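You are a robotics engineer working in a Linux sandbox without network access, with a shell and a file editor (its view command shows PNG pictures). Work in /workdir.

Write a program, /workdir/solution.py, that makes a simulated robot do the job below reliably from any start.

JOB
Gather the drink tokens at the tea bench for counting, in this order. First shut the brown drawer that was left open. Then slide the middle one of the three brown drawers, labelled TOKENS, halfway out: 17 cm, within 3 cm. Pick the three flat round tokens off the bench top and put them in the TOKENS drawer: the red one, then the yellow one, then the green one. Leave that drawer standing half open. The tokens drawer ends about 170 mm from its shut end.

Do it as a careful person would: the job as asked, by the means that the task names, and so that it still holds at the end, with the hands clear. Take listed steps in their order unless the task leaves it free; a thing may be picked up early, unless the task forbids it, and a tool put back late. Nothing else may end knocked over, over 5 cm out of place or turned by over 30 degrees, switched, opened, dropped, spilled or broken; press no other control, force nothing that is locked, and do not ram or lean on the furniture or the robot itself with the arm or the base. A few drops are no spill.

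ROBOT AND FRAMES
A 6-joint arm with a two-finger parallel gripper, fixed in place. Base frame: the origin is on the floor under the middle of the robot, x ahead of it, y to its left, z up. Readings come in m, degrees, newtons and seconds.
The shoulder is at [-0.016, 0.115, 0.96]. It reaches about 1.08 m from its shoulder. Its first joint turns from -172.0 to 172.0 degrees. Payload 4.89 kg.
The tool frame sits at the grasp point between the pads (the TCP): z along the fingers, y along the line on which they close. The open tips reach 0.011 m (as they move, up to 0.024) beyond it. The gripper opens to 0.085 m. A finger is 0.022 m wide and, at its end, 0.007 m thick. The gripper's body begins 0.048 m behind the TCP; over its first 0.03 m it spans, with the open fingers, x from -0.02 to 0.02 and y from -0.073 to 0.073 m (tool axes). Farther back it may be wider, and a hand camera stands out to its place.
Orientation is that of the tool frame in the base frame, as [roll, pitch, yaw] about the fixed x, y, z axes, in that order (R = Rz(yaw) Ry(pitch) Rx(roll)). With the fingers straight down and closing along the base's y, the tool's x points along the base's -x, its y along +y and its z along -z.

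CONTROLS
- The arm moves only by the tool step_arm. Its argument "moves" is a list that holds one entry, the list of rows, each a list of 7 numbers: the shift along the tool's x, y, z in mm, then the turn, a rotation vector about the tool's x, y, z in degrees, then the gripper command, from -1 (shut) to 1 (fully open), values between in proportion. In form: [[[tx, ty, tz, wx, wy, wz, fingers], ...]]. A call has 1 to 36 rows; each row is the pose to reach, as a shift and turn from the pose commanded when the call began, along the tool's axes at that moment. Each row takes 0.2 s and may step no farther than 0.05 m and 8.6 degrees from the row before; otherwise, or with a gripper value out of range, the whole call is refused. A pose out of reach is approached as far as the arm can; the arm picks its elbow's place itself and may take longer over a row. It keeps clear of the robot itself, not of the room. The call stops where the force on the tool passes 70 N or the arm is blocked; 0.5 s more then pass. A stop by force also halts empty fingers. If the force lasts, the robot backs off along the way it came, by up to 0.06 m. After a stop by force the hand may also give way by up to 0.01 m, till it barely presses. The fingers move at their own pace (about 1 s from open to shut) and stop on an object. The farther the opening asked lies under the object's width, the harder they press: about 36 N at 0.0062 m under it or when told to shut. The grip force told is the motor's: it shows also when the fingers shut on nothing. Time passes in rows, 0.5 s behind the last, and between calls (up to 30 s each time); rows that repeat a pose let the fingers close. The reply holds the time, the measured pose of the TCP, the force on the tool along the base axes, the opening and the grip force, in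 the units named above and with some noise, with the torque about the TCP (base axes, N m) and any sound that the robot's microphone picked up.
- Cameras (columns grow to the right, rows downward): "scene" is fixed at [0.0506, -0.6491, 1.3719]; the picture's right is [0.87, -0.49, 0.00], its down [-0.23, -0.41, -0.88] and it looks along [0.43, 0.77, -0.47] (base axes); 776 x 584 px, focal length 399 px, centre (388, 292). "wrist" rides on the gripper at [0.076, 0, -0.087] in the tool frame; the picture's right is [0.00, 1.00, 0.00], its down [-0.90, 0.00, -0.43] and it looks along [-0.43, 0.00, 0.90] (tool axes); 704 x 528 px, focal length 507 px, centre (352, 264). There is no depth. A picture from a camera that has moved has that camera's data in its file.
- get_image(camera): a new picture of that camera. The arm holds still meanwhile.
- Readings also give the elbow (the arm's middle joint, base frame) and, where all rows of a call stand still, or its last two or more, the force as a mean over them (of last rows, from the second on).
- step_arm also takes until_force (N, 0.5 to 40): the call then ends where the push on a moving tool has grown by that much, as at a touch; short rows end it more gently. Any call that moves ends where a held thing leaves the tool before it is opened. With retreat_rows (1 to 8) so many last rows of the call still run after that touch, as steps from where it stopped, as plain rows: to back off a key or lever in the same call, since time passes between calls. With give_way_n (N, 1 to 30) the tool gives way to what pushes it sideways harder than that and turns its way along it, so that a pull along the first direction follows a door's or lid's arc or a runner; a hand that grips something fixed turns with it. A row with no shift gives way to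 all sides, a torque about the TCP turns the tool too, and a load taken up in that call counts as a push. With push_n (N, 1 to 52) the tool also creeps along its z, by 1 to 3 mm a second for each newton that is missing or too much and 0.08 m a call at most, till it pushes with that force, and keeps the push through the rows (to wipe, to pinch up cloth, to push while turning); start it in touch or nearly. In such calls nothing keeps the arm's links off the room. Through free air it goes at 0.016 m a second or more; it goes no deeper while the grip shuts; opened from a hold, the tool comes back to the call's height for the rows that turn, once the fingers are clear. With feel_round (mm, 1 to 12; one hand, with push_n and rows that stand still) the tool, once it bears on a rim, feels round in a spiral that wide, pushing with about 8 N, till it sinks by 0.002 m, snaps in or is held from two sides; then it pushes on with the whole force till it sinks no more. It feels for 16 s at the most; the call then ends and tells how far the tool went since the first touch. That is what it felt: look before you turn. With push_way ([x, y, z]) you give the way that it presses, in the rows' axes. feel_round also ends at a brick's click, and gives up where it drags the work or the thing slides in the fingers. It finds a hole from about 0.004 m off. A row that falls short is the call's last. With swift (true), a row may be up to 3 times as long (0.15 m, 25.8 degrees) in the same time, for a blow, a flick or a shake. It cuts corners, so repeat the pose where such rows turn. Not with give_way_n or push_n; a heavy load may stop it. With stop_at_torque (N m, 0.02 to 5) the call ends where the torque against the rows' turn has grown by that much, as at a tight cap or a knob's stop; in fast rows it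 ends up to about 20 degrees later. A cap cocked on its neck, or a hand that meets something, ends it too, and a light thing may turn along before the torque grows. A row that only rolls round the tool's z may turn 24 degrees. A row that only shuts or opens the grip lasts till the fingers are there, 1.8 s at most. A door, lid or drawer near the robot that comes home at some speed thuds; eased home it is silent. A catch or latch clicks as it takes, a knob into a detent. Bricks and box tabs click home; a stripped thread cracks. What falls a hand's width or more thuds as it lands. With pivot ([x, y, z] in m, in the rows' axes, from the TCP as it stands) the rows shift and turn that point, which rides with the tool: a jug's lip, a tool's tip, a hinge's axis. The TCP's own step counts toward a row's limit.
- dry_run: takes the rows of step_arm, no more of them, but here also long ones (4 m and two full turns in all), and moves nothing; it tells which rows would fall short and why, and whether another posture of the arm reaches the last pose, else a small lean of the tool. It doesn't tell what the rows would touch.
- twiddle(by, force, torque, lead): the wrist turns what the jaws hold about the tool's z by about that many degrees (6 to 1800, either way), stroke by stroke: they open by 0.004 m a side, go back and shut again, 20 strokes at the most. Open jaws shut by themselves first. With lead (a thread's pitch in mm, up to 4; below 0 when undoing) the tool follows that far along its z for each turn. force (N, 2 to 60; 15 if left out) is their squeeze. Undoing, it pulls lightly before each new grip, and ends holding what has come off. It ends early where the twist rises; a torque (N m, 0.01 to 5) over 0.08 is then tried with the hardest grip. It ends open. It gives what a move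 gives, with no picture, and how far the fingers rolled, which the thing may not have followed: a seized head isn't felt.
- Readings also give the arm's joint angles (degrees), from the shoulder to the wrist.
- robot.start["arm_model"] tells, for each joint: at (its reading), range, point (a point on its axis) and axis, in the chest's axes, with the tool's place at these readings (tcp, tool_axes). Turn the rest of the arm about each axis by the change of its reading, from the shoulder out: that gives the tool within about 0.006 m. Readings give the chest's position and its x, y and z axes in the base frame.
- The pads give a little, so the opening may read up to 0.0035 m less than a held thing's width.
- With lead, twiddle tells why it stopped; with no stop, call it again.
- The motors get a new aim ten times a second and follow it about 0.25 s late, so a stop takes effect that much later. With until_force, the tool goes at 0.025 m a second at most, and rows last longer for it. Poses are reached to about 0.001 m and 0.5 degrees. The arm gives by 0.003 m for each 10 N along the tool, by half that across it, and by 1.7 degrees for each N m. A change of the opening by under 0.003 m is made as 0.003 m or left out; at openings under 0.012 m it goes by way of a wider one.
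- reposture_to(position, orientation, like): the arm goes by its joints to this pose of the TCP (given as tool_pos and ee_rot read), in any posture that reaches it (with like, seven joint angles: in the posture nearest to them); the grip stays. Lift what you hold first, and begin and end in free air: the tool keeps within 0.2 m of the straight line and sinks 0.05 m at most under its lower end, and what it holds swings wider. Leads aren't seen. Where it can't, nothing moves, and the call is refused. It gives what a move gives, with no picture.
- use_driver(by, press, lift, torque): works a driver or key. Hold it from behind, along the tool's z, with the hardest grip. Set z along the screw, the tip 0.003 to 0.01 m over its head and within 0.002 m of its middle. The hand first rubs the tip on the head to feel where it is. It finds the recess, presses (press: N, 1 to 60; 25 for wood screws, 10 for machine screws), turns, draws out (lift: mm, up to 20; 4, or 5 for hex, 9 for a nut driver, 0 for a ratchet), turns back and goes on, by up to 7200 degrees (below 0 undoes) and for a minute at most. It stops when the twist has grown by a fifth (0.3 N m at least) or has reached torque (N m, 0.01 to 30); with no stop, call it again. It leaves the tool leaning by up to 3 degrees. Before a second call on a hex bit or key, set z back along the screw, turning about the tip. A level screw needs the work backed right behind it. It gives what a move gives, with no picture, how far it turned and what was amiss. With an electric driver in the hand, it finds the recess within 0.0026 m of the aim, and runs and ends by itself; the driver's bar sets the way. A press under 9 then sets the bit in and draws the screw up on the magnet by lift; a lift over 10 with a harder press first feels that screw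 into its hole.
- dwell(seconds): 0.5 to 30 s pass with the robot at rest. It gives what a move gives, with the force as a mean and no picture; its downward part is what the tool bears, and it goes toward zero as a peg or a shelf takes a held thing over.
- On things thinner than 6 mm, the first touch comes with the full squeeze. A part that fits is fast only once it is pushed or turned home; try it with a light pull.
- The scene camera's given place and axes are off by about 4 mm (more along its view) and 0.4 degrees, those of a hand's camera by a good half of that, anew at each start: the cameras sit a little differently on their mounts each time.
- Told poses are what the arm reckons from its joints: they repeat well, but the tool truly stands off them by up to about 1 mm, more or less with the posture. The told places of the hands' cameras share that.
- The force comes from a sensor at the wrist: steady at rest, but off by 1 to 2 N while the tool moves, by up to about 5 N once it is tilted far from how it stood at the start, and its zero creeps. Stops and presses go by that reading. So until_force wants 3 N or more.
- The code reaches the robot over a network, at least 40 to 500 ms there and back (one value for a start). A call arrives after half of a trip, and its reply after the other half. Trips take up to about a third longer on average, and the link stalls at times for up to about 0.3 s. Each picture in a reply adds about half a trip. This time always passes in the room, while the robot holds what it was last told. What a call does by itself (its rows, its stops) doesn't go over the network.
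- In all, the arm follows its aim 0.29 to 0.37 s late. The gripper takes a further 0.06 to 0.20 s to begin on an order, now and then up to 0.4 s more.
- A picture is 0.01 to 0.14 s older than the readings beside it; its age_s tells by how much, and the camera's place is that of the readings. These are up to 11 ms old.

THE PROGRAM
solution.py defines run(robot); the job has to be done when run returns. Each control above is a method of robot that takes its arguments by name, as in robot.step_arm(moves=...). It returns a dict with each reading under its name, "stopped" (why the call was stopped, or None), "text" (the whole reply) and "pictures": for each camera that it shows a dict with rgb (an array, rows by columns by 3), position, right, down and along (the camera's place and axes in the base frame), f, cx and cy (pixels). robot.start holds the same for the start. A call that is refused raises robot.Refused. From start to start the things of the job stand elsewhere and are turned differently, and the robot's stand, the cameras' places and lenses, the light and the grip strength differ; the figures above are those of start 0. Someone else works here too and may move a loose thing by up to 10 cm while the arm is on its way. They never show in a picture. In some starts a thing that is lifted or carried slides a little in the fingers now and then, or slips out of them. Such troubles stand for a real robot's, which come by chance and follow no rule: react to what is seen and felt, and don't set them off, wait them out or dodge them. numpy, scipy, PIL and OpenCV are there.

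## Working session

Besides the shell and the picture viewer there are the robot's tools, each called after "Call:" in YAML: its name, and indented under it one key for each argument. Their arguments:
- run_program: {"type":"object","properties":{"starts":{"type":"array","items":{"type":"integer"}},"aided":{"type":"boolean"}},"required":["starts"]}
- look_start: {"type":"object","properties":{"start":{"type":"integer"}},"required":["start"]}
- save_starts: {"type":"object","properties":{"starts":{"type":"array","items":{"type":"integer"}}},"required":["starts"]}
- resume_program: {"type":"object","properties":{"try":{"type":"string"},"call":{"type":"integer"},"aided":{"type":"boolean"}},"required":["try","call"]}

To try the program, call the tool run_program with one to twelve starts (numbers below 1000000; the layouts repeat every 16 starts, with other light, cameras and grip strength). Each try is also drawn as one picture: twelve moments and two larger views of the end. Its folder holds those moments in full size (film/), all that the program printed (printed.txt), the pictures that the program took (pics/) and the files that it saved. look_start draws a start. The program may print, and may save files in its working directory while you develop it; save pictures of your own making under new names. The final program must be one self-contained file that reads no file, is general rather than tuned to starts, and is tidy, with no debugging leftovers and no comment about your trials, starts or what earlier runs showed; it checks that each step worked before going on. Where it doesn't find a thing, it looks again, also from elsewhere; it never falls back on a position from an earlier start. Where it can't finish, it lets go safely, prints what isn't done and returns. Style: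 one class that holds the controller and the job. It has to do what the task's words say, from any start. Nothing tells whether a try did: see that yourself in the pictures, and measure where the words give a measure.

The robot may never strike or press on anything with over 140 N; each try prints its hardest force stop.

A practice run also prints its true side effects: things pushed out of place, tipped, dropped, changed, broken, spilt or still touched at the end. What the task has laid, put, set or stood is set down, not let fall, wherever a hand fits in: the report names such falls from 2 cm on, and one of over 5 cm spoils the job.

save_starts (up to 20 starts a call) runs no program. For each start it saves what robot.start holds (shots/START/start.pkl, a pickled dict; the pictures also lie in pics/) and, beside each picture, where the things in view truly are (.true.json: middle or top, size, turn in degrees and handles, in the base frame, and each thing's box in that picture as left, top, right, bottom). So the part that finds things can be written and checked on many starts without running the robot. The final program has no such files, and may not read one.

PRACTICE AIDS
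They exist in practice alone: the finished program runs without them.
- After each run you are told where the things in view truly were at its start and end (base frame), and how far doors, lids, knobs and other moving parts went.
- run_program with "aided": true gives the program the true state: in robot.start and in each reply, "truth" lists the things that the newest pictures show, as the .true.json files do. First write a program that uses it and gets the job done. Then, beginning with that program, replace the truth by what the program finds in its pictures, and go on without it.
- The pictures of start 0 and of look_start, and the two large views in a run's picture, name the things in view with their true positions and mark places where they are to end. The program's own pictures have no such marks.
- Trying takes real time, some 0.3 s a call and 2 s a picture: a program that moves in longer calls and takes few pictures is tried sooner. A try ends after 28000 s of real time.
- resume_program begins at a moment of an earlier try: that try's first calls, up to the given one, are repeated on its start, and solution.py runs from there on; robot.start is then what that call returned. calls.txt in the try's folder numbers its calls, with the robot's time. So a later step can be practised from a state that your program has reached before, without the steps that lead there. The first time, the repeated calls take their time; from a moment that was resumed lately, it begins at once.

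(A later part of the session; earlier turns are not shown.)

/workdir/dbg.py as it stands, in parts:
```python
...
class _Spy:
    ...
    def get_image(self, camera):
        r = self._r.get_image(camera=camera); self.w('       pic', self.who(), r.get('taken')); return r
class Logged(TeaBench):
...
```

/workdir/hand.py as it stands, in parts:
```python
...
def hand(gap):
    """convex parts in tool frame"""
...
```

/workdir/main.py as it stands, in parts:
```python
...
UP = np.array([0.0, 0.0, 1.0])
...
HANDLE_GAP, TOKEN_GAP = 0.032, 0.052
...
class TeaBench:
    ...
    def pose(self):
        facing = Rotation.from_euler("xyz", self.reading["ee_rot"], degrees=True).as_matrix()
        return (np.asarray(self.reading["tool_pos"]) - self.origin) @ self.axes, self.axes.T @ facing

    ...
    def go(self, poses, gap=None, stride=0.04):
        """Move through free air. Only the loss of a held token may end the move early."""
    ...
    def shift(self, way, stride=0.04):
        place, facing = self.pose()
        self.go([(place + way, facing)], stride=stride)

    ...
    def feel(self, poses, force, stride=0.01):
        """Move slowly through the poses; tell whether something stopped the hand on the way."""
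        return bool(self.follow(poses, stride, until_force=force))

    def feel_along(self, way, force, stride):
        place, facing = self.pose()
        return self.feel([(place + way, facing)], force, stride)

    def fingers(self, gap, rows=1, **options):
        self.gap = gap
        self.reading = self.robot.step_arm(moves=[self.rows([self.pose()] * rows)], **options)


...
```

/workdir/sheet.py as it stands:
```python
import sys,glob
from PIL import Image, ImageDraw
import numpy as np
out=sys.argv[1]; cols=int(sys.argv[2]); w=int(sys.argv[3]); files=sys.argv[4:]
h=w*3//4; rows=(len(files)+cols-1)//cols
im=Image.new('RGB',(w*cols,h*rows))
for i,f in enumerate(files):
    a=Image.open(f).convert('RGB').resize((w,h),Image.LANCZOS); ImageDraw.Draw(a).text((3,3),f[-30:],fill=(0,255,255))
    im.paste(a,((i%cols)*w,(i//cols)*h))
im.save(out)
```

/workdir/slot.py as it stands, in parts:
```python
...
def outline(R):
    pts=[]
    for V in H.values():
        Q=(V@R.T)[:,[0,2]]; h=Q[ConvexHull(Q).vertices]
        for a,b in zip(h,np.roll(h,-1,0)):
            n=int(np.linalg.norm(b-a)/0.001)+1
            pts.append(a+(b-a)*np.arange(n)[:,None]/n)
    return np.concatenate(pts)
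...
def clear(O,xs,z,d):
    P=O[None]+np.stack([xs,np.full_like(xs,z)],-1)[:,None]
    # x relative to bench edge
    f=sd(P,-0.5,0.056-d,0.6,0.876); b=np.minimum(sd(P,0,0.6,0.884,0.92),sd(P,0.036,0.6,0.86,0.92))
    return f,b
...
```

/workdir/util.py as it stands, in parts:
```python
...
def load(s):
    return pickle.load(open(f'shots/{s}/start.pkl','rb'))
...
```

```bash
cd /workdir && cat > kin.py <<'E'
import numpy as np, pickle
from scipy.spatial.transform import Rotation as Rot
from scipy.optimize import least_squares
M=pickle.load(open('/workdir/shots/0/start.pkl','rb'))['arm_model']
I=[0,1,3,4,5,6]
AT=np.array(M['at'])[I]; AX=np.array(M['axis'])[I]; PT=np.array(M['point'])[I]+[0,0,0.96]; RG=np.array(M['range'])[I]
def fk(q,joints=False):
    R=np.eye(3); p=np.zeros(3); J=[]
    for a,x,d in zip(AX,PT,np.radians(q-AT)):
        J.append(R@x+p)
        r=Rot.from_rotvec(a*d).as_matrix()
        p=p+R@(x-r@x); R=R@r
    out=(R@(np.array(M['tcp'])+[0,0,0.96])+p, R@np.array(M['tool_axes']).T)
    return out+(np.array(J),) if joints else out
def ik(p,R,q0):
    def res(q):
        a,b=fk(q); return np.r_[(a-p)*10,Rot.from_matrix(R.T@b).as_rotvec()]
    s=least_squares(res,q0); return s.x,np.linalg.norm(s.fun)
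def track(poses,q=None,n=6):
    q=AT.copy() if q is None else q; p0,R0=fk(q); out=[]
    for p,R in poses:
        w=Rot.from_matrix(R0.T@R).as_rotvec()
        for k in np.arange(1,n+1)/n:
            q,e=ik(p0+(p-p0)*k,R0@Rot.from_rotvec(w*k).as_matrix(),q)
        out.append((q,e)); p0,R0=p,R
    return out
def turn(a,d): return Rot.from_euler(a,d,degrees=True).as_matrix()
DOWN=np.diag([-1.,1,-1])
def downward(yaw=0,lean=0): return turn('z',yaw)@turn('y',-lean)@DOWN
E
cat > /tmp/k.py <<'E'
from kin import *
np.set_printoptions(precision=0,suppress=True,linewidth=200)
for ex in (0.64,0.74):
  for y in (-0.33,-0.18,0.0):
    for yaw in (90,):
      print(ex,y)
      P=[(np.array([ex,y,0.96]),downward(0)),(np.array([ex,y,0.96]),downward(yaw))]
      for lean in (45,60,70,80,90):
        R=turn('y',-lean)@downward(yaw); P.append((np.array([ex,y,0.925])-0.024*R[:,2],R))
      for (q,e),l in zip(track(P)[1:],(0,45,60,70,80,90)): print('   ',l,q,round(e,3), fk(q,True)[2][3:].round(2).tolist())
E
PYTHONPATH=. python3 /tmp/k.py
```

```text
0.64 -0.33
    0 [ -41.   26.   85.  111.   90. -131.] 0.0 [[0.48, -0.36, 1.2], [0.56, -0.26, 1.2], [0.64, -0.33, 1.1]]
    45 [ -55.   21.  118.  168.   54. -136.] 0.0 [[0.3, -0.33, 1.06], [0.4, -0.26, 1.06], [0.52, -0.33, 1.04]]
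    60 [ -60.   28.  123.  193.   42. -130.] 0.0 [[0.26, -0.33, 0.99], [0.37, -0.27, 0.99], [0.5, -0.33, 1.01]]
    70 [ -62.   36.  124.  212.   34. -122.] 0.0 [[0.25, -0.34, 0.94], [0.36, -0.28, 0.94], [0.48, -0.33, 0.98]]
    80 [ -63.   46.  120.  234.   29. -109.] 0.0 [[0.25, -0.36, 0.88], [0.36, -0.3, 0.88], [0.48, -0.33, 0.95]]
    90 [-64.  55. 112. 257.  26. -90.] 0.0 [[0.26, -0.39, 0.82], [0.37, -0.33, 0.83], [0.47, -0.33, 0.92]]
0.64 -0.18
    0 [ -30.   19.   96.  114.   90. -120.] 0.0 [[0.49, -0.24, 1.2], [0.55, -0.13, 1.2], [0.64, -0.18, 1.1]]
    45 [ -43.   14.  131.  181.   61. -123.] 0.0 [[0.31, -0.22, 1.05], [0.39, -0.13, 1.05], [0.52, -0.18, 1.04]]
    60 [ -47.   24.  136.  209.   51. -118.] 0.0 [[0.27, -0.22, 0.98], [0.37, -0.13, 0.98], [0.5, -0.18, 1.01]]
    70 [ -50.   33.  137.  231.   44. -112.] 0.0 [[0.26, -0.23, 0.93], [0.36, -0.14, 0.93], [0.48, -0.18, 0.98]]
    80 [ -51.   44.  133.  252.   40. -102.] 0.0 [[0.26, -0.24, 0.87], [0.36, -0.16, 0.87], [0.48, -0.18, 0.95]]
    90 [-52.  53. 128. 270.  38. -90.] 0.0 [[0.27, -0.26, 0.82], [0.37, -0.18, 0.83], [0.47, -0.18, 0.92]]
0.64 0.0
    0 [ -13.   15.  100.  115.   90. -103.] 0.0 [[0.51, -0.1, 1.2], [0.54, 0.02, 1.2], [0.64, -0.0, 1.1]]
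    45 [ -20.   12.  136.  191.   76. -104.] 0.0 [[0.34, -0.09, 1.04], [0.38, 0.02, 1.04], [0.52, -0.0, 1.04]]
    60 [ -23.   23.  142.  223.   71. -102.] 0.0 [[0.31, -0.1, 0.97], [0.36, 0.02, 0.97], [0.5, -0.0, 1.01]]
    70 [-24.  34. 142. 244.  68. -99.] 0.0 [[0.3, -0.1, 0.92], [0.36, 0.01, 0.92], [0.48, -0.0, 0.98]]
    80 [-25.  44. 140. 263.  65. -95.] 0.0 [[0.31, -0.11, 0.87], [0.36, 0.01, 0.87], [0.48, -0.0, 0.95]]
    90 [-25.  54. 135. 278.  65. -90.] 0.0 [[0.32, -0.11, 0.82], [0.37, -0.0, 0.83], [0.47, -0.0, 0.92]]
0.74 -0.33
    0 [ -36.   38.   65.  104.   90. -126.] 0.0 [[0.58, -0.37, 1.2], [0.66, -0.27, 1.2], [0.74, -0.33, 1.1]]
    45 [ -47.   30.  104.  168.   59. -127.] 0.0 [[0.4, -0.36, 1.06], [0.5, -0.27, 1.06], [0.62, -0.33, 1.04]]
    60 [ -50.   36.  109.  193.   48. -121.] 0.0 [[0.37, -0.36, 0.98], [0.47, -0.28, 0.98], [0.6, -0.33, 1.01]]
    70 [ -52.   42.  109.  211.   42. -114.] 0.0 [[0.36, -0.37, 0.93], [0.46, -0.29, 0.93], [0.58, -0.33, 0.98]]
    80 [ -53.   50.  106.  229.   38. -103.] 0.0 [[0.36, -0.38, 0.88], [0.46, -0.31, 0.88], [0.58, -0.33, 0.95]]
    90 [-53.  58.  99. 247.  37. -90.] 0.0 [[0.37, -0.41, 0.82], [0.47, -0.33, 0.83], [0.57, -0.33, 0.92]]
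0.74 -0.18
    0 [ -26.   31.   77.  108.   90. -116.] 0.0 [[0.59, -0.25, 1.2], [0.65, -0.14, 1.2], [0.74, -0.18, 1.1]]
    45 [ -35.   24.  115.  179.   66. -116.] 0.0 [[0.42, -0.24, 1.05], [0.49, -0.14, 1.05], [0.62, -0.18, 1.04]]
    60 [ -38.   31.  120.  206.   58. -111.] 0.0 [[0.38, -0.24, 0.98], [0.46, -0.14, 0.98], [0.6, -0.18, 1.01]]
    70 [ -39.   39.  121.  224.   53. -106.] 0.0 [[0.38, -0.25, 0.93], [0.46, -0.15, 0.93], [0.58, -0.18, 0.98]]
    80 [-40.  47. 118. 242.  50. -98.] 0.0 [[0.38, -0.26, 0.87], [0.46, -0.17, 0.87], [0.58, -0.18, 0.95]]
    90 [-41.  54. 113. 257.  49. -90.] 0.0 [[0.39, -0.28, 0.82], [0.47, -0.18, 0.83], [0.57, -0.18, 0.92]]
0.74 0.0
    0 [ -11.   28.   82.  110.   90. -101.] 0.0 [[0.62, -0.1, 1.2], [0.64, 0.02, 1.2], [0.74, -0.0, 1.1]]
    45 [ -16.   22.  120.  186.   79. -101.] 0.0 [[0.45, -0.1, 1.04], [0.48, 0.02, 1.04], [0.62, -0.0, 1.04]]
    60 [-17.  30. 125. 214.  75. -99.] 0.0 [[0.42, -0.11, 0.97], [0.46, 0.02, 0.97], [0.6, -0.0, 1.01]]
    70 [-18.  37. 126. 232.  73. -96.] 0.0 [[0.42, -0.11, 0.92], [0.46, 0.01, 0.92], [0.58, -0.0, 0.98]]
    80 [-19.  46. 124. 249.  72. -93.] 0.0 [[0.42, -0.11, 0.87], [0.46, 0.01, 0.87], [0.58, -0.0, 0.95]]
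    90 [-19.  53. 119. 263.  71. -90.] 0.0 [[0.43, -0.12, 0.82], [0.47, -0.0, 0.83], [0.57, -0.0, 0.92]]
```

```bash
cd /workdir && python3 -c "
from hand import *
for g in (0,0.004,0.008,0.012,0.02,0.024,0.032,0.041,0.052,0.085): print(g, round(hand(g)['pad1'][:,2].max()*1000,2))"; cat slot.py | head -50
cat > ex9.py <<'E'


def run(robot):
    spy = _Spy(robot); t = spy.job = Logged(spy)
    t.origin = np.array([0.6906, -0.2319, 0.9194]); t.gap = 0.0
    def truth(near):
        r = robot.get_image(camera='wrist')
        c = [x for x in r['truth'] if x['name'] == 'drink token']
        if not c: return None
        return min(c, key=lambda x: np.linalg.norm(np.array(x['centre']) - t.origin - near))
    def rel(tag):
        p, R = t.pose(); x = truth(p + 0.02 * R[:, 2])
        if x is None: print(tag, 'unseen'); return
        c = np.array(x['centre']) - t.origin
        print(tag, t.reading['clock'], 'rel', np.round((c - p) @ R * 1000, 1), 'at', np.round(c * 1000, 1), t.reading['finger_gap'], t.reading['force'], {k: v for k, v in x.items() if k not in ('name', 'centre', 'box')})
    y = 0.0
    V = t.downward(90)
    t.go([([0.03, y, 0.028], V), ([0.006, y, 0.028], V)], stride=0.02); rel('edge')
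    t.feel_along(-0.012 * UP, 4, stride=0.002); t.shift(0.001 * UP); t.fingers(TOKEN_GAP); rel('laid')
    H = t.turn('y', -80) @ V
    def tips(c, R): return (np.array(c) - 0.0235 * R[:, 2], R)
    t.go([tips([0.006, y, 0.02], V), tips([-0.03, y, 0.03], t.turn('y', -40) @ V), tips([-0.025, y, 0.0056], H)], 0.024); rel('level')
    t.feel([tips([0.012, y, 0.0056], H)], 4, stride=0.002); print('touch', np.round((t.pose()[0] + 0.0235 * H[:, 2]) * 1000, 1)); rel('touch')
    t.go([tips([-0.0005, y, 0.0056], H)]); rel('ready')
    t.fingers(0.0); rel('shut')
    t.go([tips([-0.0005, y, 0.014], H), tips([0.02, y, 0.02], H), tips([0.03, y, 0.035], V)], stride=0.02); rel('upright')
    t.feel_along(-0.025 * UP, 3, stride=0.002); rel('stood')
    t.fingers(0.008); rel('loose')
    t.go([tips([0.03, y, 0.008], V)], stride=0.005); rel('down')
    t.fingers(0.0); rel('deep')
    t.shift(0.012 * UP); rel('lifted')
    for k in range(6):
        t.go([([0.05, 0.15 if k % 2 else -0.1, 0.045], t.downward(46))], stride=0.03); rel('carried')
E
cat main.py dbg.py ex9.py > solution.py
```

```text
0 24.23
0.004 24.39
0.008 24.48
0.012 24.51
0.02 24.35
0.024 24.16
0.032 23.58
0.041 22.57
0.052 20.81
0.085 11.19
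from hand import *; from base import rot, DOWN
from scipy.spatial import ConvexHull
H=hand(0.036)
def outline(R):
    pts=[]
    for V in H.values():
        Q=(V@R.T)[:,[0,2]]; h=Q[ConvexHull(Q).vertices]
        for a,b in zip(h,np.roll(h,-1,0)):
            n=int(np.linalg.norm(b-a)/0.001)+1
            pts.append(a+(b-a)*np.arange(n)[:,None]/n)
    return np.concatenate(pts)
def sd(P,x0,x1,z0,z1):
    dx=np.maximum(x0-P[...,0],P[...,0]-x1); dz=np.maximum(z0-P[...,1],P[...,1]-z1)
    return (np.hypot(np.maximum(dx,0),np.maximum(dz,0))+np.minimum(np.maximum(dx,dz),0)).min(-1)
def clear(O,xs,z,d):
    P=O[None]+np.stack([xs,np.full_like(xs,z)],-1)[:,None]
    # x relative to bench edge
    f=sd(P,-0.5,0.056-d,0.6,0.876); b=np.minimum(sd(P,0,0.6,0.884,0.92),sd(P,0.036,0.6,0.86,0.92))
    return f,b
if __name__=='__main__':
  xs=np.arange(-0.12,0.0,0.001); zs=np.arange(0.90,0.744,-0.005)
  for d in (0.17,0.18,0.19):
    for lean in (-10,-5,0,5,10):
        out=[]
        for th in (30,40,45,50,55,60,70,90,110,120,125,130,135,140,150):
            O=outline(rot('y',-lean)@rot('z',th)@DOWN)
            C=np.array([np.minimum(*clear(O,xs,z,d)) for z in zs])
            out.append(f'{th}:{C.max(1).min()*1000:.0f}/{C.min(0).max()*1000:.0f}')
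        print(d,lean,' '.join(out))
```

Call:
resume_program:
  try: "runs/011_start20"
  call: 77
  aided: true

```text
start 20: the program ran to its end; ended at 162 s after 38 calls; force stops 0; side effects: coffee token is still touched; picture: runs/012_start20/film.png
truly, at the start (base frame, m): spoons drawer middle [0.728, 0.221, 0.764], slid to 0.15 (shut 0.0, open 0.336); tokens drawer middle [0.878, -0.23, 0.764], slid to 0.0 (shut 0.0, open 0.336); drink token middle [0.825, -0.034, 0.922], turned -137.0 degrees; drink token middle [0.766, -0.23, 0.922], turned 175.0 degrees; drink token middle [0.801, -0.45, 0.922], turned -104.0 degrees
truly, at the end (base frame, m): spoons drawer middle [0.878, 0.221, 0.764], slid to 0.0 (shut 0.0, open 0.336); tokens drawer middle [0.69, -0.23, 0.764], slid to 0.1879 (shut 0.0, open 0.336); inside of the tokens drawer top [0.735, -0.23, 0.725], turned 0.0 degrees; drink token middle [0.741, -0.08, 0.95], turned -134.0 degrees; drink token middle [0.801, -0.45, 0.922], turned -104.0 degrees; drink token middle [0.721, -0.111, 0.727], turned 79.0 degrees; drink token middle [0.721, -0.149, 0.727], turned -118.0 degrees; drink token middle [0.675, -0.11, 0.727], turned -167.0 degrees; drink token middle [0.677, -0.15, 0.727], turned 146.0 degrees; drink token middle [0.638, -0.106, 0.727], turned 24.0 degrees; drink token middle [0.719, -0.216, 0.727], turned -119.0 degrees; drink token middle [0.679, -0.221, 0.727], turned -106.0 degrees; drink token middle [0.719, -0.261, 0.727], turned 174.0 degrees; drink token middle [0.679, -0.263, 0.727], turned 139.0 degrees; tea glass middle [1.01, -0.28, 0.966], turned 150.0 degrees; drink token middle [0.718, -0.325, 0.727], turned -22.0 degrees
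truly, parts that move: spoons drawer slides from 0 (shut) to 336 (open) mm: 150 at the start, 0 to 150.5 on the way, 0 at the end; tokens drawer slides from 0 (shut) to 336 (open) mm: 0 at the start, 0 to 187.9 on the way, 187.9 at the end; coffee cupboard door turns from 0 (shut) to 110 (open) degrees: 0 at the start, 0 to 0 on the way, 0 at the end; tea cupboard door turns from 0 (shut) to 110 (open) degrees: 0 at the start, 0 to 0 on the way, 0 at the end; matches drawer slides from 0 (shut) to 336 (open) mm: 0 at the start, 0 to 0 on the way, 0 at the end
]
touch 129.4 rel [-0.7  2.3 27.6] at [5.4 0.9 2.6] 0.0239 [0.4, -0.5, 2.8] {'size': [0.032, 0.032, 0.004], 'yaw': -80.0, 'tilt': 0, 'foot_top_z': [0.92, 0.924]}
ready 130.6 rel [-1.4  2.1 29.5] at [5.4 0.9 2.6] 0.0239 [1.1, 0.2, 2.7] {'size': [0.032, 0.032, 0.004], 'yaw': -80.0, 'tilt': 0, 'foot_top_z': [0.92, 0.924]}
shut 132.3 rel [-1.5 -0.  30.1] at [6.4 0.9 4.6] 0.0039 [0.8, -0.2, 2.9] {'size': [0.032, 0.032, 0.004], 'yaw': -80.0, 'tilt': 8, 'foot_top_z': [0.919, 0.929]}
upright 136.3 rel [-0.9  0.5 30.8] at [29.4  0.9 27.6] 0.0039 [0.1, 0.0, 0.2] {'size': [0.032, 0.032, 0.004], 'yaw': -90.0, 'tilt': 90, 'foot_top_z': [0.929, 0.966]}
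stood 138.9 rel [-1.   0.5 30.5] at [29.4  0.9 16.6] 0.0039 [0.0, -0.1, 1.0] {'size': [0.032, 0.032, 0.004], 'yaw': -90.0, 'tilt': 90, 'foot_top_z': [0.917, 0.954]}
loose 140.8 rel [-2.  -0.5 30.6] at [30.4  1.9 16.6] 0.0081 [-0.3, 0.1, 0.4] {'size': [0.032, 0.032, 0.004], 'yaw': -91.0, 'tilt': 94, 'foot_top_z': [0.917, 0.954]}
down 142.6 rel [-2.2 -0.7 14.5] at [30.4  1.9 16.6] 0.0081 [-0.1, 0.0, 0.3] {'size': [0.032, 0.032, 0.004], 'yaw': -91.0, 'tilt': 94, 'foot_top_z': [0.917, 0.954]}
deep 144.2 rel [-2.1  0.3 14.4] at [29.4  1.9 16.6] 0.0039 [-0.2, 0.2, 0.7] {'size': [0.032, 0.032, 0.004], 'yaw': -90.0, 'tilt': 90, 'foot_top_z': [0.917, 0.954]}
lifted 145.4 rel [-1.7  0.5 14.7] at [29.4  1.9 28.6] 0.0039 [0.0, -0.5, -0.2] {'size': [0.032, 0.032, 0.004], 'yaw': -90.0, 'tilt': 90, 'foot_top_z': [0.93, 0.966]}
carried 147.8 rel [-1.1  0.3 14.7] at [ 50.4 -99.1  30.6] 0.0039 [-0.6, 0.3, -0.2] {'size': [0.032, 0.032, 0.004], 'yaw': -134.0, 'tilt': 90, 'foot_top_z': [0.932, 0.969]}
carried 150.6 rel [-1.5  0.4 14.8] at [ 51.4 151.9  29.6] 0.0039 [-0.1, 0.0, 0.1] {'size': [0.032, 0.032, 0.004], 'yaw': -134.0, 'tilt': 90, 'foot_top_z': [0.931, 0.967]}
carried 153.6 rel [-1.3  0.3 14.4] at [ 51.4 -99.1  30.6] 0.0039 [-0.1, 0.2, 0.0] {'size': [0.032, 0.032, 0.004], 'yaw': -134.0, 'tilt': 90, 'foot_top_z': [0.931, 0.968]}
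carried 156.4 rel [-1.3  1.4 14.4] at [ 50.4 151.9  30.6] 0.0039 [-0.4, -0.1, 0.4] {'size': [0.032, 0.032, 0.004], 'yaw': -134.0, 'tilt': 90, 'foot_top_z': [0.931, 0.968]}
carried 159.2 rel [-1.1  0.  14.7] at [ 49.4 -99.1  29.6] 0.0039 [-0.7, 0.3, 0.3] {'size': [0.032, 0.032, 0.004], 'yaw': -134.0, 'tilt': 90, 'foot_top_z': [0.931, 0.968]}
carried 162.0 rel [-1.6  0.7 14.4] at [ 50.4 151.9  30.6] 0.0039 [-0.4, -0.4, 0.1] {'size': [0.032, 0.032, 0.004], 'yaw': -134.0, 'tilt': 91, 'foot_top_z': [0.932, 0.968]}
```

```bash
cd /workdir && head -6 runs/012_start20/printed.txt | cut -c1-200; cut -c1-170 runs/012_start20/log.txt | grep -v pic | head -20; ls runs/012_start20/pics/*wrist.png | head -30; python3 sheet.py /tmp/a.png 3 520 $(ls runs/012_start20/pics/*wrist.png | tail -n 18 | head -12)
```

```text
edge 117.3 rel [-0.8  0.8 21.8] at [5.4 0.9 5.6] 0.0312 [0.0, -0.1, 0.0] {'size': [0.032, 0.032, 0.004], 'yaw': -79.0, 'tilt': 0, 'foot_top_z': [0.923, 0.927]}
laid 121.6 rel [-0.9  0.8 22.8] at [5.4 0.9 2.6] 0.052 [0.3, -0.2, 0.3] {'size': [0.032, 0.032, 0.004], 'yaw': -80.0, 'tilt': 0, 'foot_top_z': [0.92, 0.924]}
level 125.3 rel [-0.2 -2.4 54.2] at [5.4 0.9 2.6] 0.0239 [1.1, 0.1, 3.9] {'size': [0.032, 0.032, 0.004], 'yaw': -80.0, 'tilt': 0, 'foot_top_z': [0.92, 0.924]}
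touch [1.7 0.2 5.6]
touch 129.4 rel [-0.7  2.3 27.6] at [5.4 0.9 2.6] 0.0239 [0.4, -0.5, 2.8] {'size': [0.032, 0.032, 0.004], 'yaw': -80.0, 'tilt': 0, 'foot_top_z': [0.92, 0.924]}
ready 130.6 rel [-1.4  2.1 29.5] at [5.4 0.9 2.6] 0.0239 [1.1, 0.2, 2.7] {'size': [0.032, 0.032, 0.004], 'yaw': -80.0, 'tilt': 0, 'foot_top_z': [0.92, 0.924]}
 117.3  18  [6.2, 0.0, 27.4] [-180.0, 0.2, -90.2] F [0.0, -0.1, 0.0] gap 0.0312 
 119.2  7 {'until_force': 4} [6.6, -0.1, 24.3] [-180.0, 0.2, -90.2] F [0.7, -0.1, 0.8] gap 0.0312 stopped in row 5: the force on the tool changed 
 120.2  1  [6.2, -0.1, 25.3] [-180.0, 0.2, -90.2] F [0.1, -0.3, 0.1] gap 0.0312 
 121.6 fingers 1  [6.2, -0.1, 25.4] [-180.0, 0.2, -90.2] F [0.3, -0.2, 0.3] gap 0.052 
 125.3  13  [-48.4, 0.5, 9.8] [-100.2, -0.2, -89.8] F [1.1, 0.1, 3.9] gap 0.0239 
 129.4  19 {'until_force': 4} [-21.4, 0.2, 9.7] [-100.1, -0.1, -89.9] F [0.4, -0.5, 2.8] gap 0.0239 stopped in row 16: the force on the tool changed
 130.6  1  [-23.3, -0.6, 9.6] [-99.7, 0.1, -89.9] F [1.1, 0.2, 2.7] gap 0.0239 
 132.3 fingers 1  [-23.3, -0.7, 9.6] [-99.6, 0.1, -89.9] F [0.8, -0.2, 2.9] gap 0.0039 
 136.3  15  [30.0, -0.1, 58.4] [179.8, 0.2, -90.1] F [0.1, 0.0, 0.2] gap 0.0039 
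 138.9  13 {'until_force': 3} [30.0, -0.2, 47.1] [179.8, 0.2, -90.2] F [0.0, -0.1, 1.0] gap 0.0039 stopped in row 8: the force on the tool changed 
 140.8 fingers 1  [30.0, -0.2, 47.2] [179.8, 0.2, -90.2] F [-0.3, 0.1, 0.4] gap 0.0081 
 142.6  4  [29.7, -0.2, 31.1] [179.9, -0.2, -90.2] F [-0.1, 0.0, 0.3] gap 0.0081 
 144.2 fingers 1  [29.7, -0.2, 31.0] [-180.0, -0.2, -90.2] F [-0.2, 0.2, 0.7] gap 0.0039 
 145.4  1  [29.9, 0.2, 43.3] [-180.0, -0.2, -90.2] F [0.0, -0.5, -0.2] gap 0.0039 
 147.8  7  [49.9, -100.2, 45.3] [179.8, 0.0, -133.7] F [-0.6, 0.3, -0.2] gap 0.0039 
 150.6  9  [50.7, 150.6, 44.4] [180.0, -0.2, -134.2] F [-0.1, 0.0, 0.1] gap 0.0039 
 153.6  9  [50.7, -100.2, 45.0] [-179.9, 0.1, -133.8] F [-0.1, 0.2, 0.0] gap 0.0039 
 156.4  9  [50.5, 150.0, 45.0] [-179.8, 0.1, -133.8] F [-0.4, -0.1, 0.4] gap 0.0039 
 159.2  9  [48.6, -99.9, 44.3] [-179.9, 0.2, -134.3] F [-0.7, 0.3, 0.3] gap 0.0039 
 162.0  9  [49.9, 150.2, 45.0] [179.6, -0.2, -133.9] F [-0.4, -0.4, 0.1] gap 0.0039 
runs/012_start20/pics/098_wrist.png
runs/012_start20/pics/102_wrist.png
runs/012_start20/pics/105_wrist.png
runs/012_start20/pics/107_wrist.png
runs/012_start20/pics/109_wrist.png
runs/012_start20/pics/112_wrist.png
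runs/012_start20/pics/114_wrist.png
runs/012_start20/pics/116_wrist.png
runs/012_start20/pics/119_wrist.png
runs/012_start20/pics/121_wrist.png
runs/012_start20/pics/123_wrist.png
runs/012_start20/pics/125_wrist.png
runs/012_start20/pics/127_wrist.png
runs/012_start20/pics/130_wrist.png
runs/012_start20/pics/132_wrist.png
runs/012_start20/pics/134_wrist.png
runs/012_start20/pics/137_wrist.png
runs/012_start20/pics/139_wrist.png
```

View /tmp/a.png

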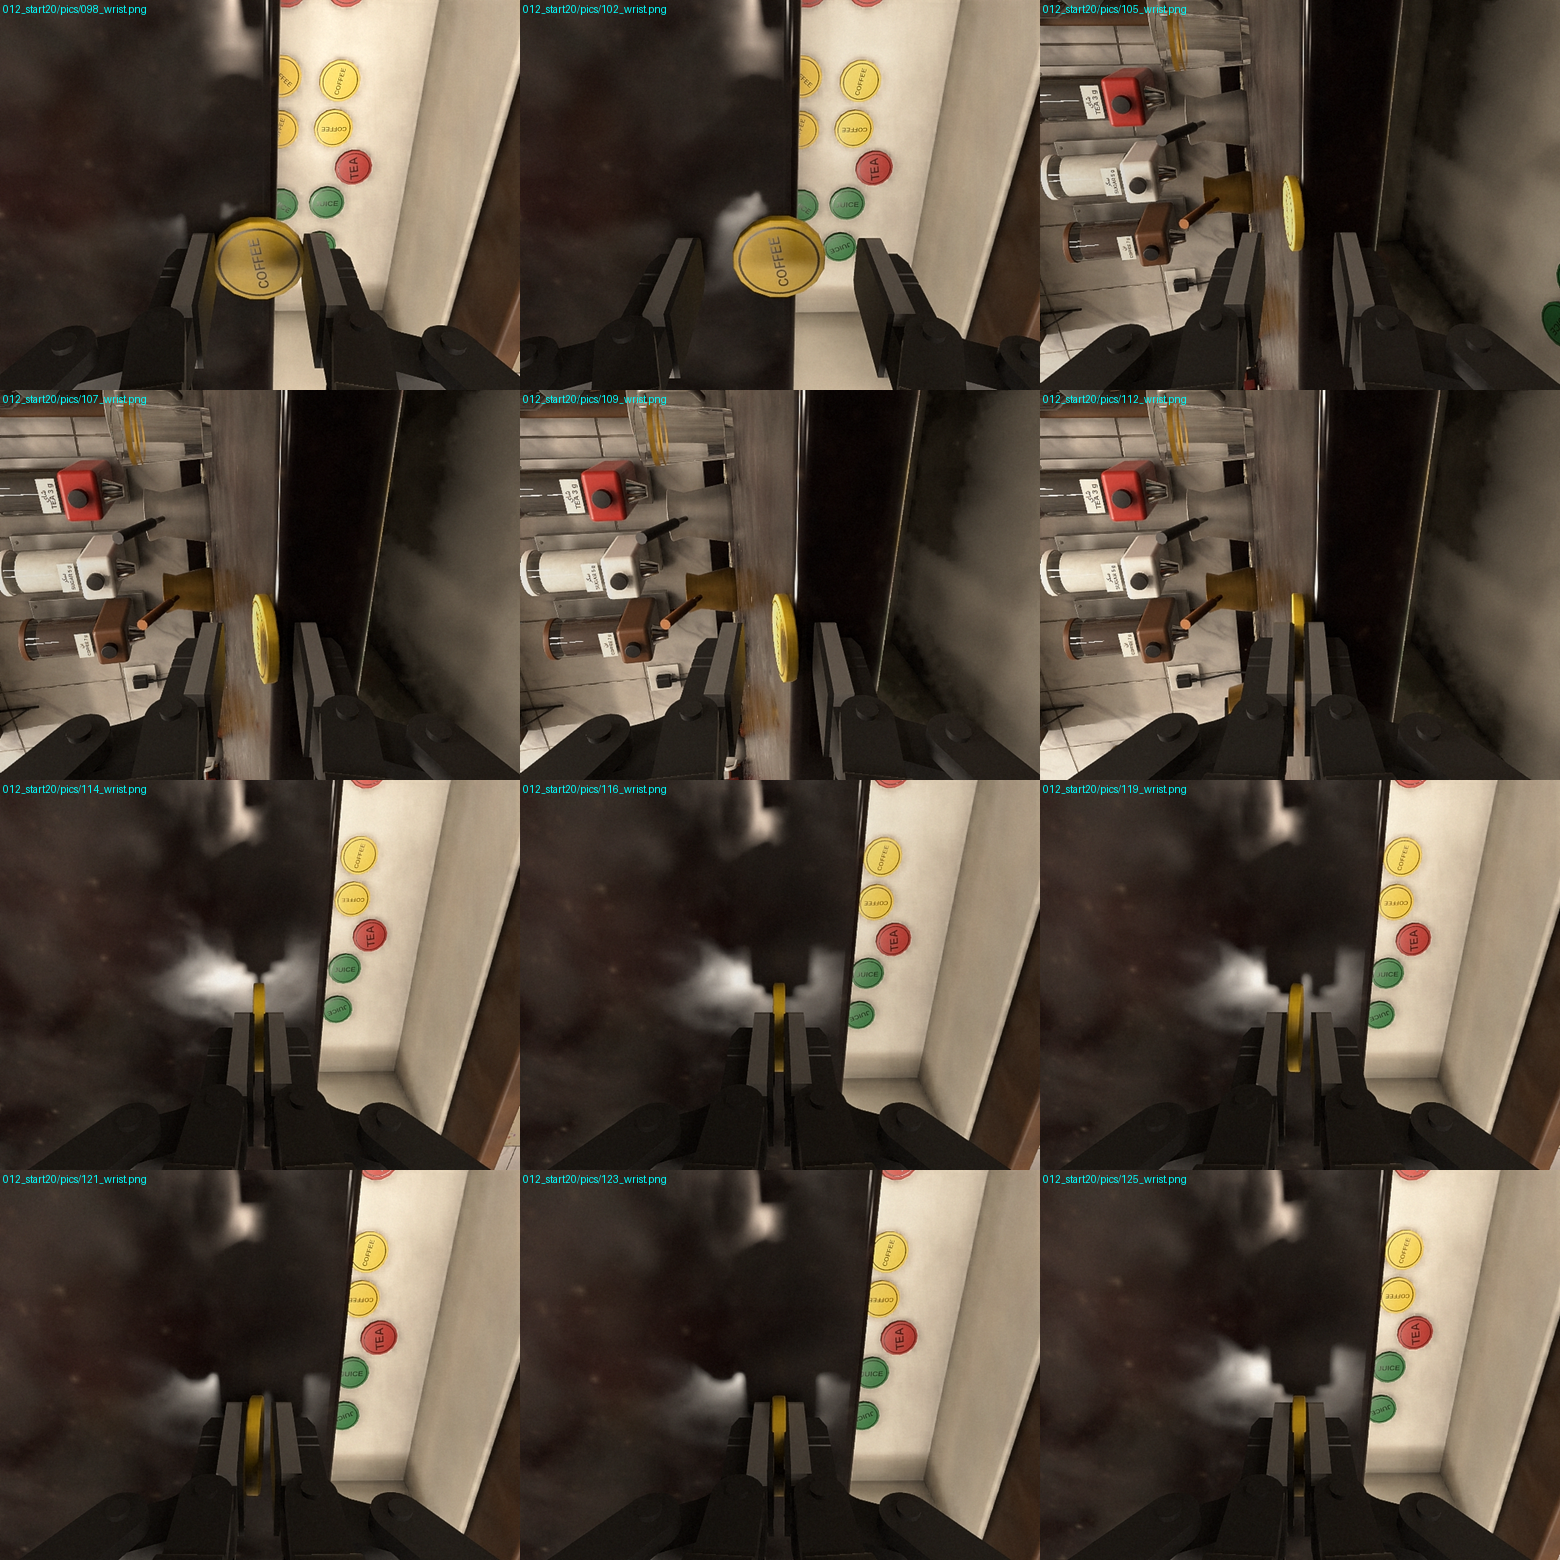

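```bash
cd /workdir && cat > /tmp/s.py <<'E'
import slot
from slot import *
xs=np.arange(-0.12,0.0,0.001)
for gap in (0.004,0.012,0.036):
  slot.H=hand(gap)
  zs=np.arange(0.90,0.756,-0.005)
  for d in (0.17,0.18,0.188):
    for lean in (0,5,9):
        out=[]
        for th in (35,40,45,50,55,60,70,90):
            O=outline(rot('y',lean)@rot('z',th)@DOWN)
            C=np.array([np.minimum(*clear(O,xs,z,d)) for z in zs])
            out.append(f'{th}:{C.max(1).min()*1000:.0f}/{C.min(0).max()*1000:.0f}')
        print(gap,d,lean,' '.join(out))
E
PYTHONPATH=. python3 /tmp/s.py
```

```text
0.004 0.17 0 35:-11/-14 40:-8/-11 45:-6/-9 50:-3/-8 55:-0/-6 60:-1/-4 70:-3/-6 90:-2/-5
0.004 0.17 5 35:-8/-14 40:-8/-11 45:-6/-8 50:-3/-5 55:1/-3 60:0/-4 70:-1/-6 90:-0/-6
0.004 0.17 9 35:-8/-13 40:-7/-11 45:-5/-7 50:-3/-4 55:0/-2 60:-1/-3 70:-1/-6 90:-1/-5
0.004 0.18 0 35:-7/-9 40:-5/-6 45:-3/-4 50:1/-3 55:4/-1 60:2/1 70:0/-1 90:1/-0
0.004 0.18 5 35:-7/-9 40:-4/-6 45:-2/-3 50:2/-0 55:6/2 60:4/1 70:3/-1 90:3/-1
0.004 0.18 9 35:-5/-8 40:-3/-6 45:-1/-3 50:2/1 55:5/3 60:4/2 70:3/-1 90:3/0
0.004 0.188 0 35:-4/-5 40:-2/-2 45:1/0 50:5/1 55:8/3 60:6/5 70:3/3 90:4/4
0.004 0.188 5 35:-3/-6 40:-1/-3 45:2/1 50:5/4 55:9/6 60:8/5 70:6/3 90:7/3
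0.004 0.188 9 35:-3/-5 40:-1/-3 45:2/1 50:6/5 55:9/7 60:8/6 70:7/3 90:7/4
0.012 0.17 0 35:-11/-14 40:-8/-11 45:-6/-9 50:-3/-8 55:-1/-6 60:-2/-5 70:-4/-8 90:-3/-7
0.012 0.17 5 35:-8/-14 40:-8/-11 45:-6/-8 50:-3/-6 55:-0/-4 60:-1/-5 70:-2/-7 90:-2/-7
0.012 0.17 9 35:-8/-13 40:-7/-11 45:-5/-7 50:-3/-4 55:0/-3 60:-1/-5 70:-2/-7 90:-2/-6
0.012 0.18 0 35:-7/-9 40:-5/-6 45:-3/-4 50:1/-3 55:3/-1 60:1/0 70:-1/-3 90:-0/-2
0.012 0.18 5 35:-7/-9 40:-4/-6 45:-2/-3 50:2/-1 55:5/1 60:3/0 70:1/-2 90:2/-2
0.012 0.18 9 35:-5/-8 40:-3/-6 45:-1/-3 50:2/1 55:5/2 60:4/0 70:2/-2 90:3/-1
0.012 0.188 0 35:-4/-5 40:-2/-2 45:1/-0 50:5/1 55:6/3 60:5/4 70:2/1 90:3/2
0.012 0.188 5 35:-3/-6 40:-1/-3 45:2/1 50:5/3 55:8/5 60:7/4 70:5/2 90:6/2
0.012 0.188 9 35:-3/-5 40:-1/-3 45:2/1 50:6/5 55:9/6 60:8/4 70:6/2 90:7/3
0.036 0.17 0 35:-11/-14 40:-8/-11 45:-6/-10 50:-3/-9 55:-3/-7 60:-5/-8 70:-7/-10 90:-6/-10
0.036 0.17 5 35:-8/-14 40:-8/-11 45:-6/-8 50:-3/-7 55:-3/-5 60:-4/-8 70:-6/-10 90:-6/-10
0.036 0.17 9 35:-8/-13 40:-7/-11 45:-5/-7 50:-3/-5 55:-3/-5 60:-4/-7 70:-6/-10 90:-5/-9
0.036 0.18 0 35:-7/-9 40:-5/-6 45:-3/-5 50:1/-4 55:0/-2 60:-1/-3 70:-3/-5 90:-3/-5
0.036 0.18 5 35:-7/-9 40:-4/-6 45:-2/-4 50:2/-2 55:1/-0 60:-0/-3 70:-2/-5 90:-2/-5
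0.036 0.18 9 35:-5/-8 40:-3/-6 45:-1/-3 50:2/-1 55:2/0 60:0/-2 70:-2/-5 90:-1/-4
0.036 0.188 0 35:-4/-5 40:-2/-2 45:1/-1 50:5/0 55:4/2 60:2/1 70:-0/-1 90:0/-1
0.036 0.188 5 35:-3/-6 40:-1/-3 45:2/0 50:5/2 55:5/4 60:3/1 70:1/-1 90:2/-1
0.036 0.188 9 35:-3/-5 40:-1/-3 45:2/1 50:6/3 55:6/4 60:4/2 70:1/-1 90:2/-0
```

```bash
cd /workdir && cat > /tmp/s.py <<'E'
import slot
from slot import *
xs=np.arange(-0.12,-0.04,0.001)
slot.H=hand(0.008)
zs=np.arange(0.96,0.752,-0.004)
d=0.188
for lean in (-5,0,5,9,13):
  for roll in (-25,-12,0,12,25):
    out=[]
    for th in (45,50,55,60,65,70):
        O=outline(rot('y',lean)@rot('x',roll)@rot('z',th)@DOWN)
        C=np.array([np.minimum(*clear(O,xs,z,d)) for z in zs])
        out.append(f'{th}:{C.max(1).min()*1000:.0f}/{C.min(0).max()*1000:.0f}@{xs[C.min(0).argmax()]*1000:.0f}')
    print(lean,roll,' '.join(out))
O=outline(rot('y',9)@rot('z',55)@DOWN)
for z in zs[::2]:
    f,b=clear(O,xs,z,d); c=np.minimum(f,b); ok=xs[c>0.001]
    print(round((z-0.92)*1000), round(c.max()*1000,1), round(xs[c.argmax()]*1000), (ok[[0,-1]]*1000).round())
E
PYTHONPATH=. python3 /tmp/s.py
```

```text
-5 -25 45:4/-2@-46 50:9/-1@-50 55:8/1@-54 60:5/3@-59 65:4/4@-61 70:2/2@-61
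-5 -12 45:2/-2@-46 50:6/-1@-51 55:7/1@-55 60:5/4@-59 65:3/3@-60 70:2/2@-60
-5 0 45:1/-1@-47 50:5/-0@-51 55:6/2@-56 60:5/4@-60 65:3/3@-60 70:2/2@-60
-5 12 45:1/-1@-48 50:6/0@-52 55:7/2@-57 60:5/4@-60 65:3/3@-60 70:2/2@-60
-5 25 45:2/-1@-50 50:4/1@-54 55:5/3@-58 60:6/4@-61 65:4/3@-61 70:2/2@-61
0 -25 45:8/-0@-54 50:9/2@-59 55:7/4@-63 60:5/5@-66 65:3/3@-66 70:2/2@-66
0 -12 45:3/-0@-54 50:7/1@-59 55:7/3@-63 60:5/5@-66 65:3/3@-66 70:3/2@-66
0 0 45:1/-0@-54 50:5/1@-59 55:7/3@-63 60:5/5@-66 65:4/3@-66 70:3/2@-66
0 12 45:1/-0@-54 50:5/1@-59 55:9/3@-63 60:7/5@-66 65:5/3@-66 70:4/2@-66
0 25 45:1/-0@-54 50:5/1@-59 55:7/3@-63 60:8/5@-66 65:7/3@-66 70:5/2@-66
5 -25 45:6/3@-64 50:8/5@-68 55:6/6@-71 60:4/4@-71 65:3/3@-71 70:3/2@-71
5 -12 45:4/2@-63 50:8/4@-67 55:6/6@-71 60:5/4@-72 65:5/3@-72 70:4/2@-72
5 0 45:2/1@-63 50:6/3@-66 55:9/5@-70 60:7/5@-72 65:6/3@-72 70:5/2@-72
5 12 45:0/0@-62 50:4/3@-65 55:9/5@-69 60:9/5@-72 65:8/3@-72 70:6/2@-72
5 25 45:-1/-1@-61 50:3/2@-64 55:8/4@-68 60:10/5@-71 65:9/4@-71 70:8/2@-71
9 -25 45:5/5@-71 50:7/7@-75 55:6/5@-75 60:5/4@-75 65:5/3@-75 70:6/2@-75
9 -12 45:4/3@-71 50:7/6@-74 55:8/6@-76 60:7/5@-76 65:6/3@-76 70:6/3@-76
9 0 45:2/1@-71 50:6/5@-72 55:9/7@-76 60:8/5@-76 65:7/4@-76 70:7/3@-76
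9 12 45:-0/-0@-70 50:4/4@-71 55:8/6@-74 60:8/6@-76 65:7/4@-76 70:7/3@-76
9 25 45:-1/-1@-68 50:2/2@-69 55:6/5@-72 60:8/6@-75 65:7/5@-75 70:7/3@-75
13 -25 45:3/3@-81 50:4/4@-82 55:3/3@-81 60:3/3@-81 65:2/2@-80 70:2/2@-80
13 -12 45:2/2@-81 50:5/5@-83 55:4/4@-83 60:4/4@-82 65:3/3@-81 70:3/3@-81
13 0 45:1/1@-79 50:3/3@-82 55:5/5@-83 60:4/4@-82 65:3/3@-82 70:3/3@-81
13 12 45:-1/-1@-77 50:2/2@-80 55:4/4@-83 60:4/4@-83 65:4/4@-82 70:3/3@-81
13 25 45:-3/-3@-75 50:-1/-1@-77 55:2/2@-80 60:4/4@-83 65:3/3@-82 70:3/3@-81
40 68.2 -85 [-120.  -41.]
32 62.2 -82 [-120.  -41.]
24 56.3 -80 [-120.  -41.]
16 51.1 -79 [-120.  -41.]
8 45.7 -78 [-120.  -41.]
0 40.7 -78 [-120.  -41.]
-8 36.4 -79 [-120.  -41.]
-16 32.5 -81 [-120.  -41.]
-24 29.5 -83 [-111.  -47.]
-32 25.3 -84 [-111.  -53.]
-40 21.1 -86 [-108.  -60.]
-48 18.5 -86 [-104.  -66.]
-56 17.1 -86 [-102.  -70.]
-64 16.1 -85 [-101.  -70.]
-72 14.8 -84 [-98. -70.]
-80 13.1 -82 [-95. -70.]
-88 11.9 -81 [-92. -70.]
-96 10.3 -79 [-89. -70.]
-104 10.9 -76 [-86. -64.]
-112 10.0 -74 [-83. -65.]
-120 9.5 -74 [-82. -65.]
-128 9.5 -74 [-82. -65.]
-136 9.5 -74 [-82. -65.]
-144 9.5 -74 [-82. -65.]
-152 9.5 -74 [-82. -65.]
-160 9.2 -74 [-82. -66.]
```

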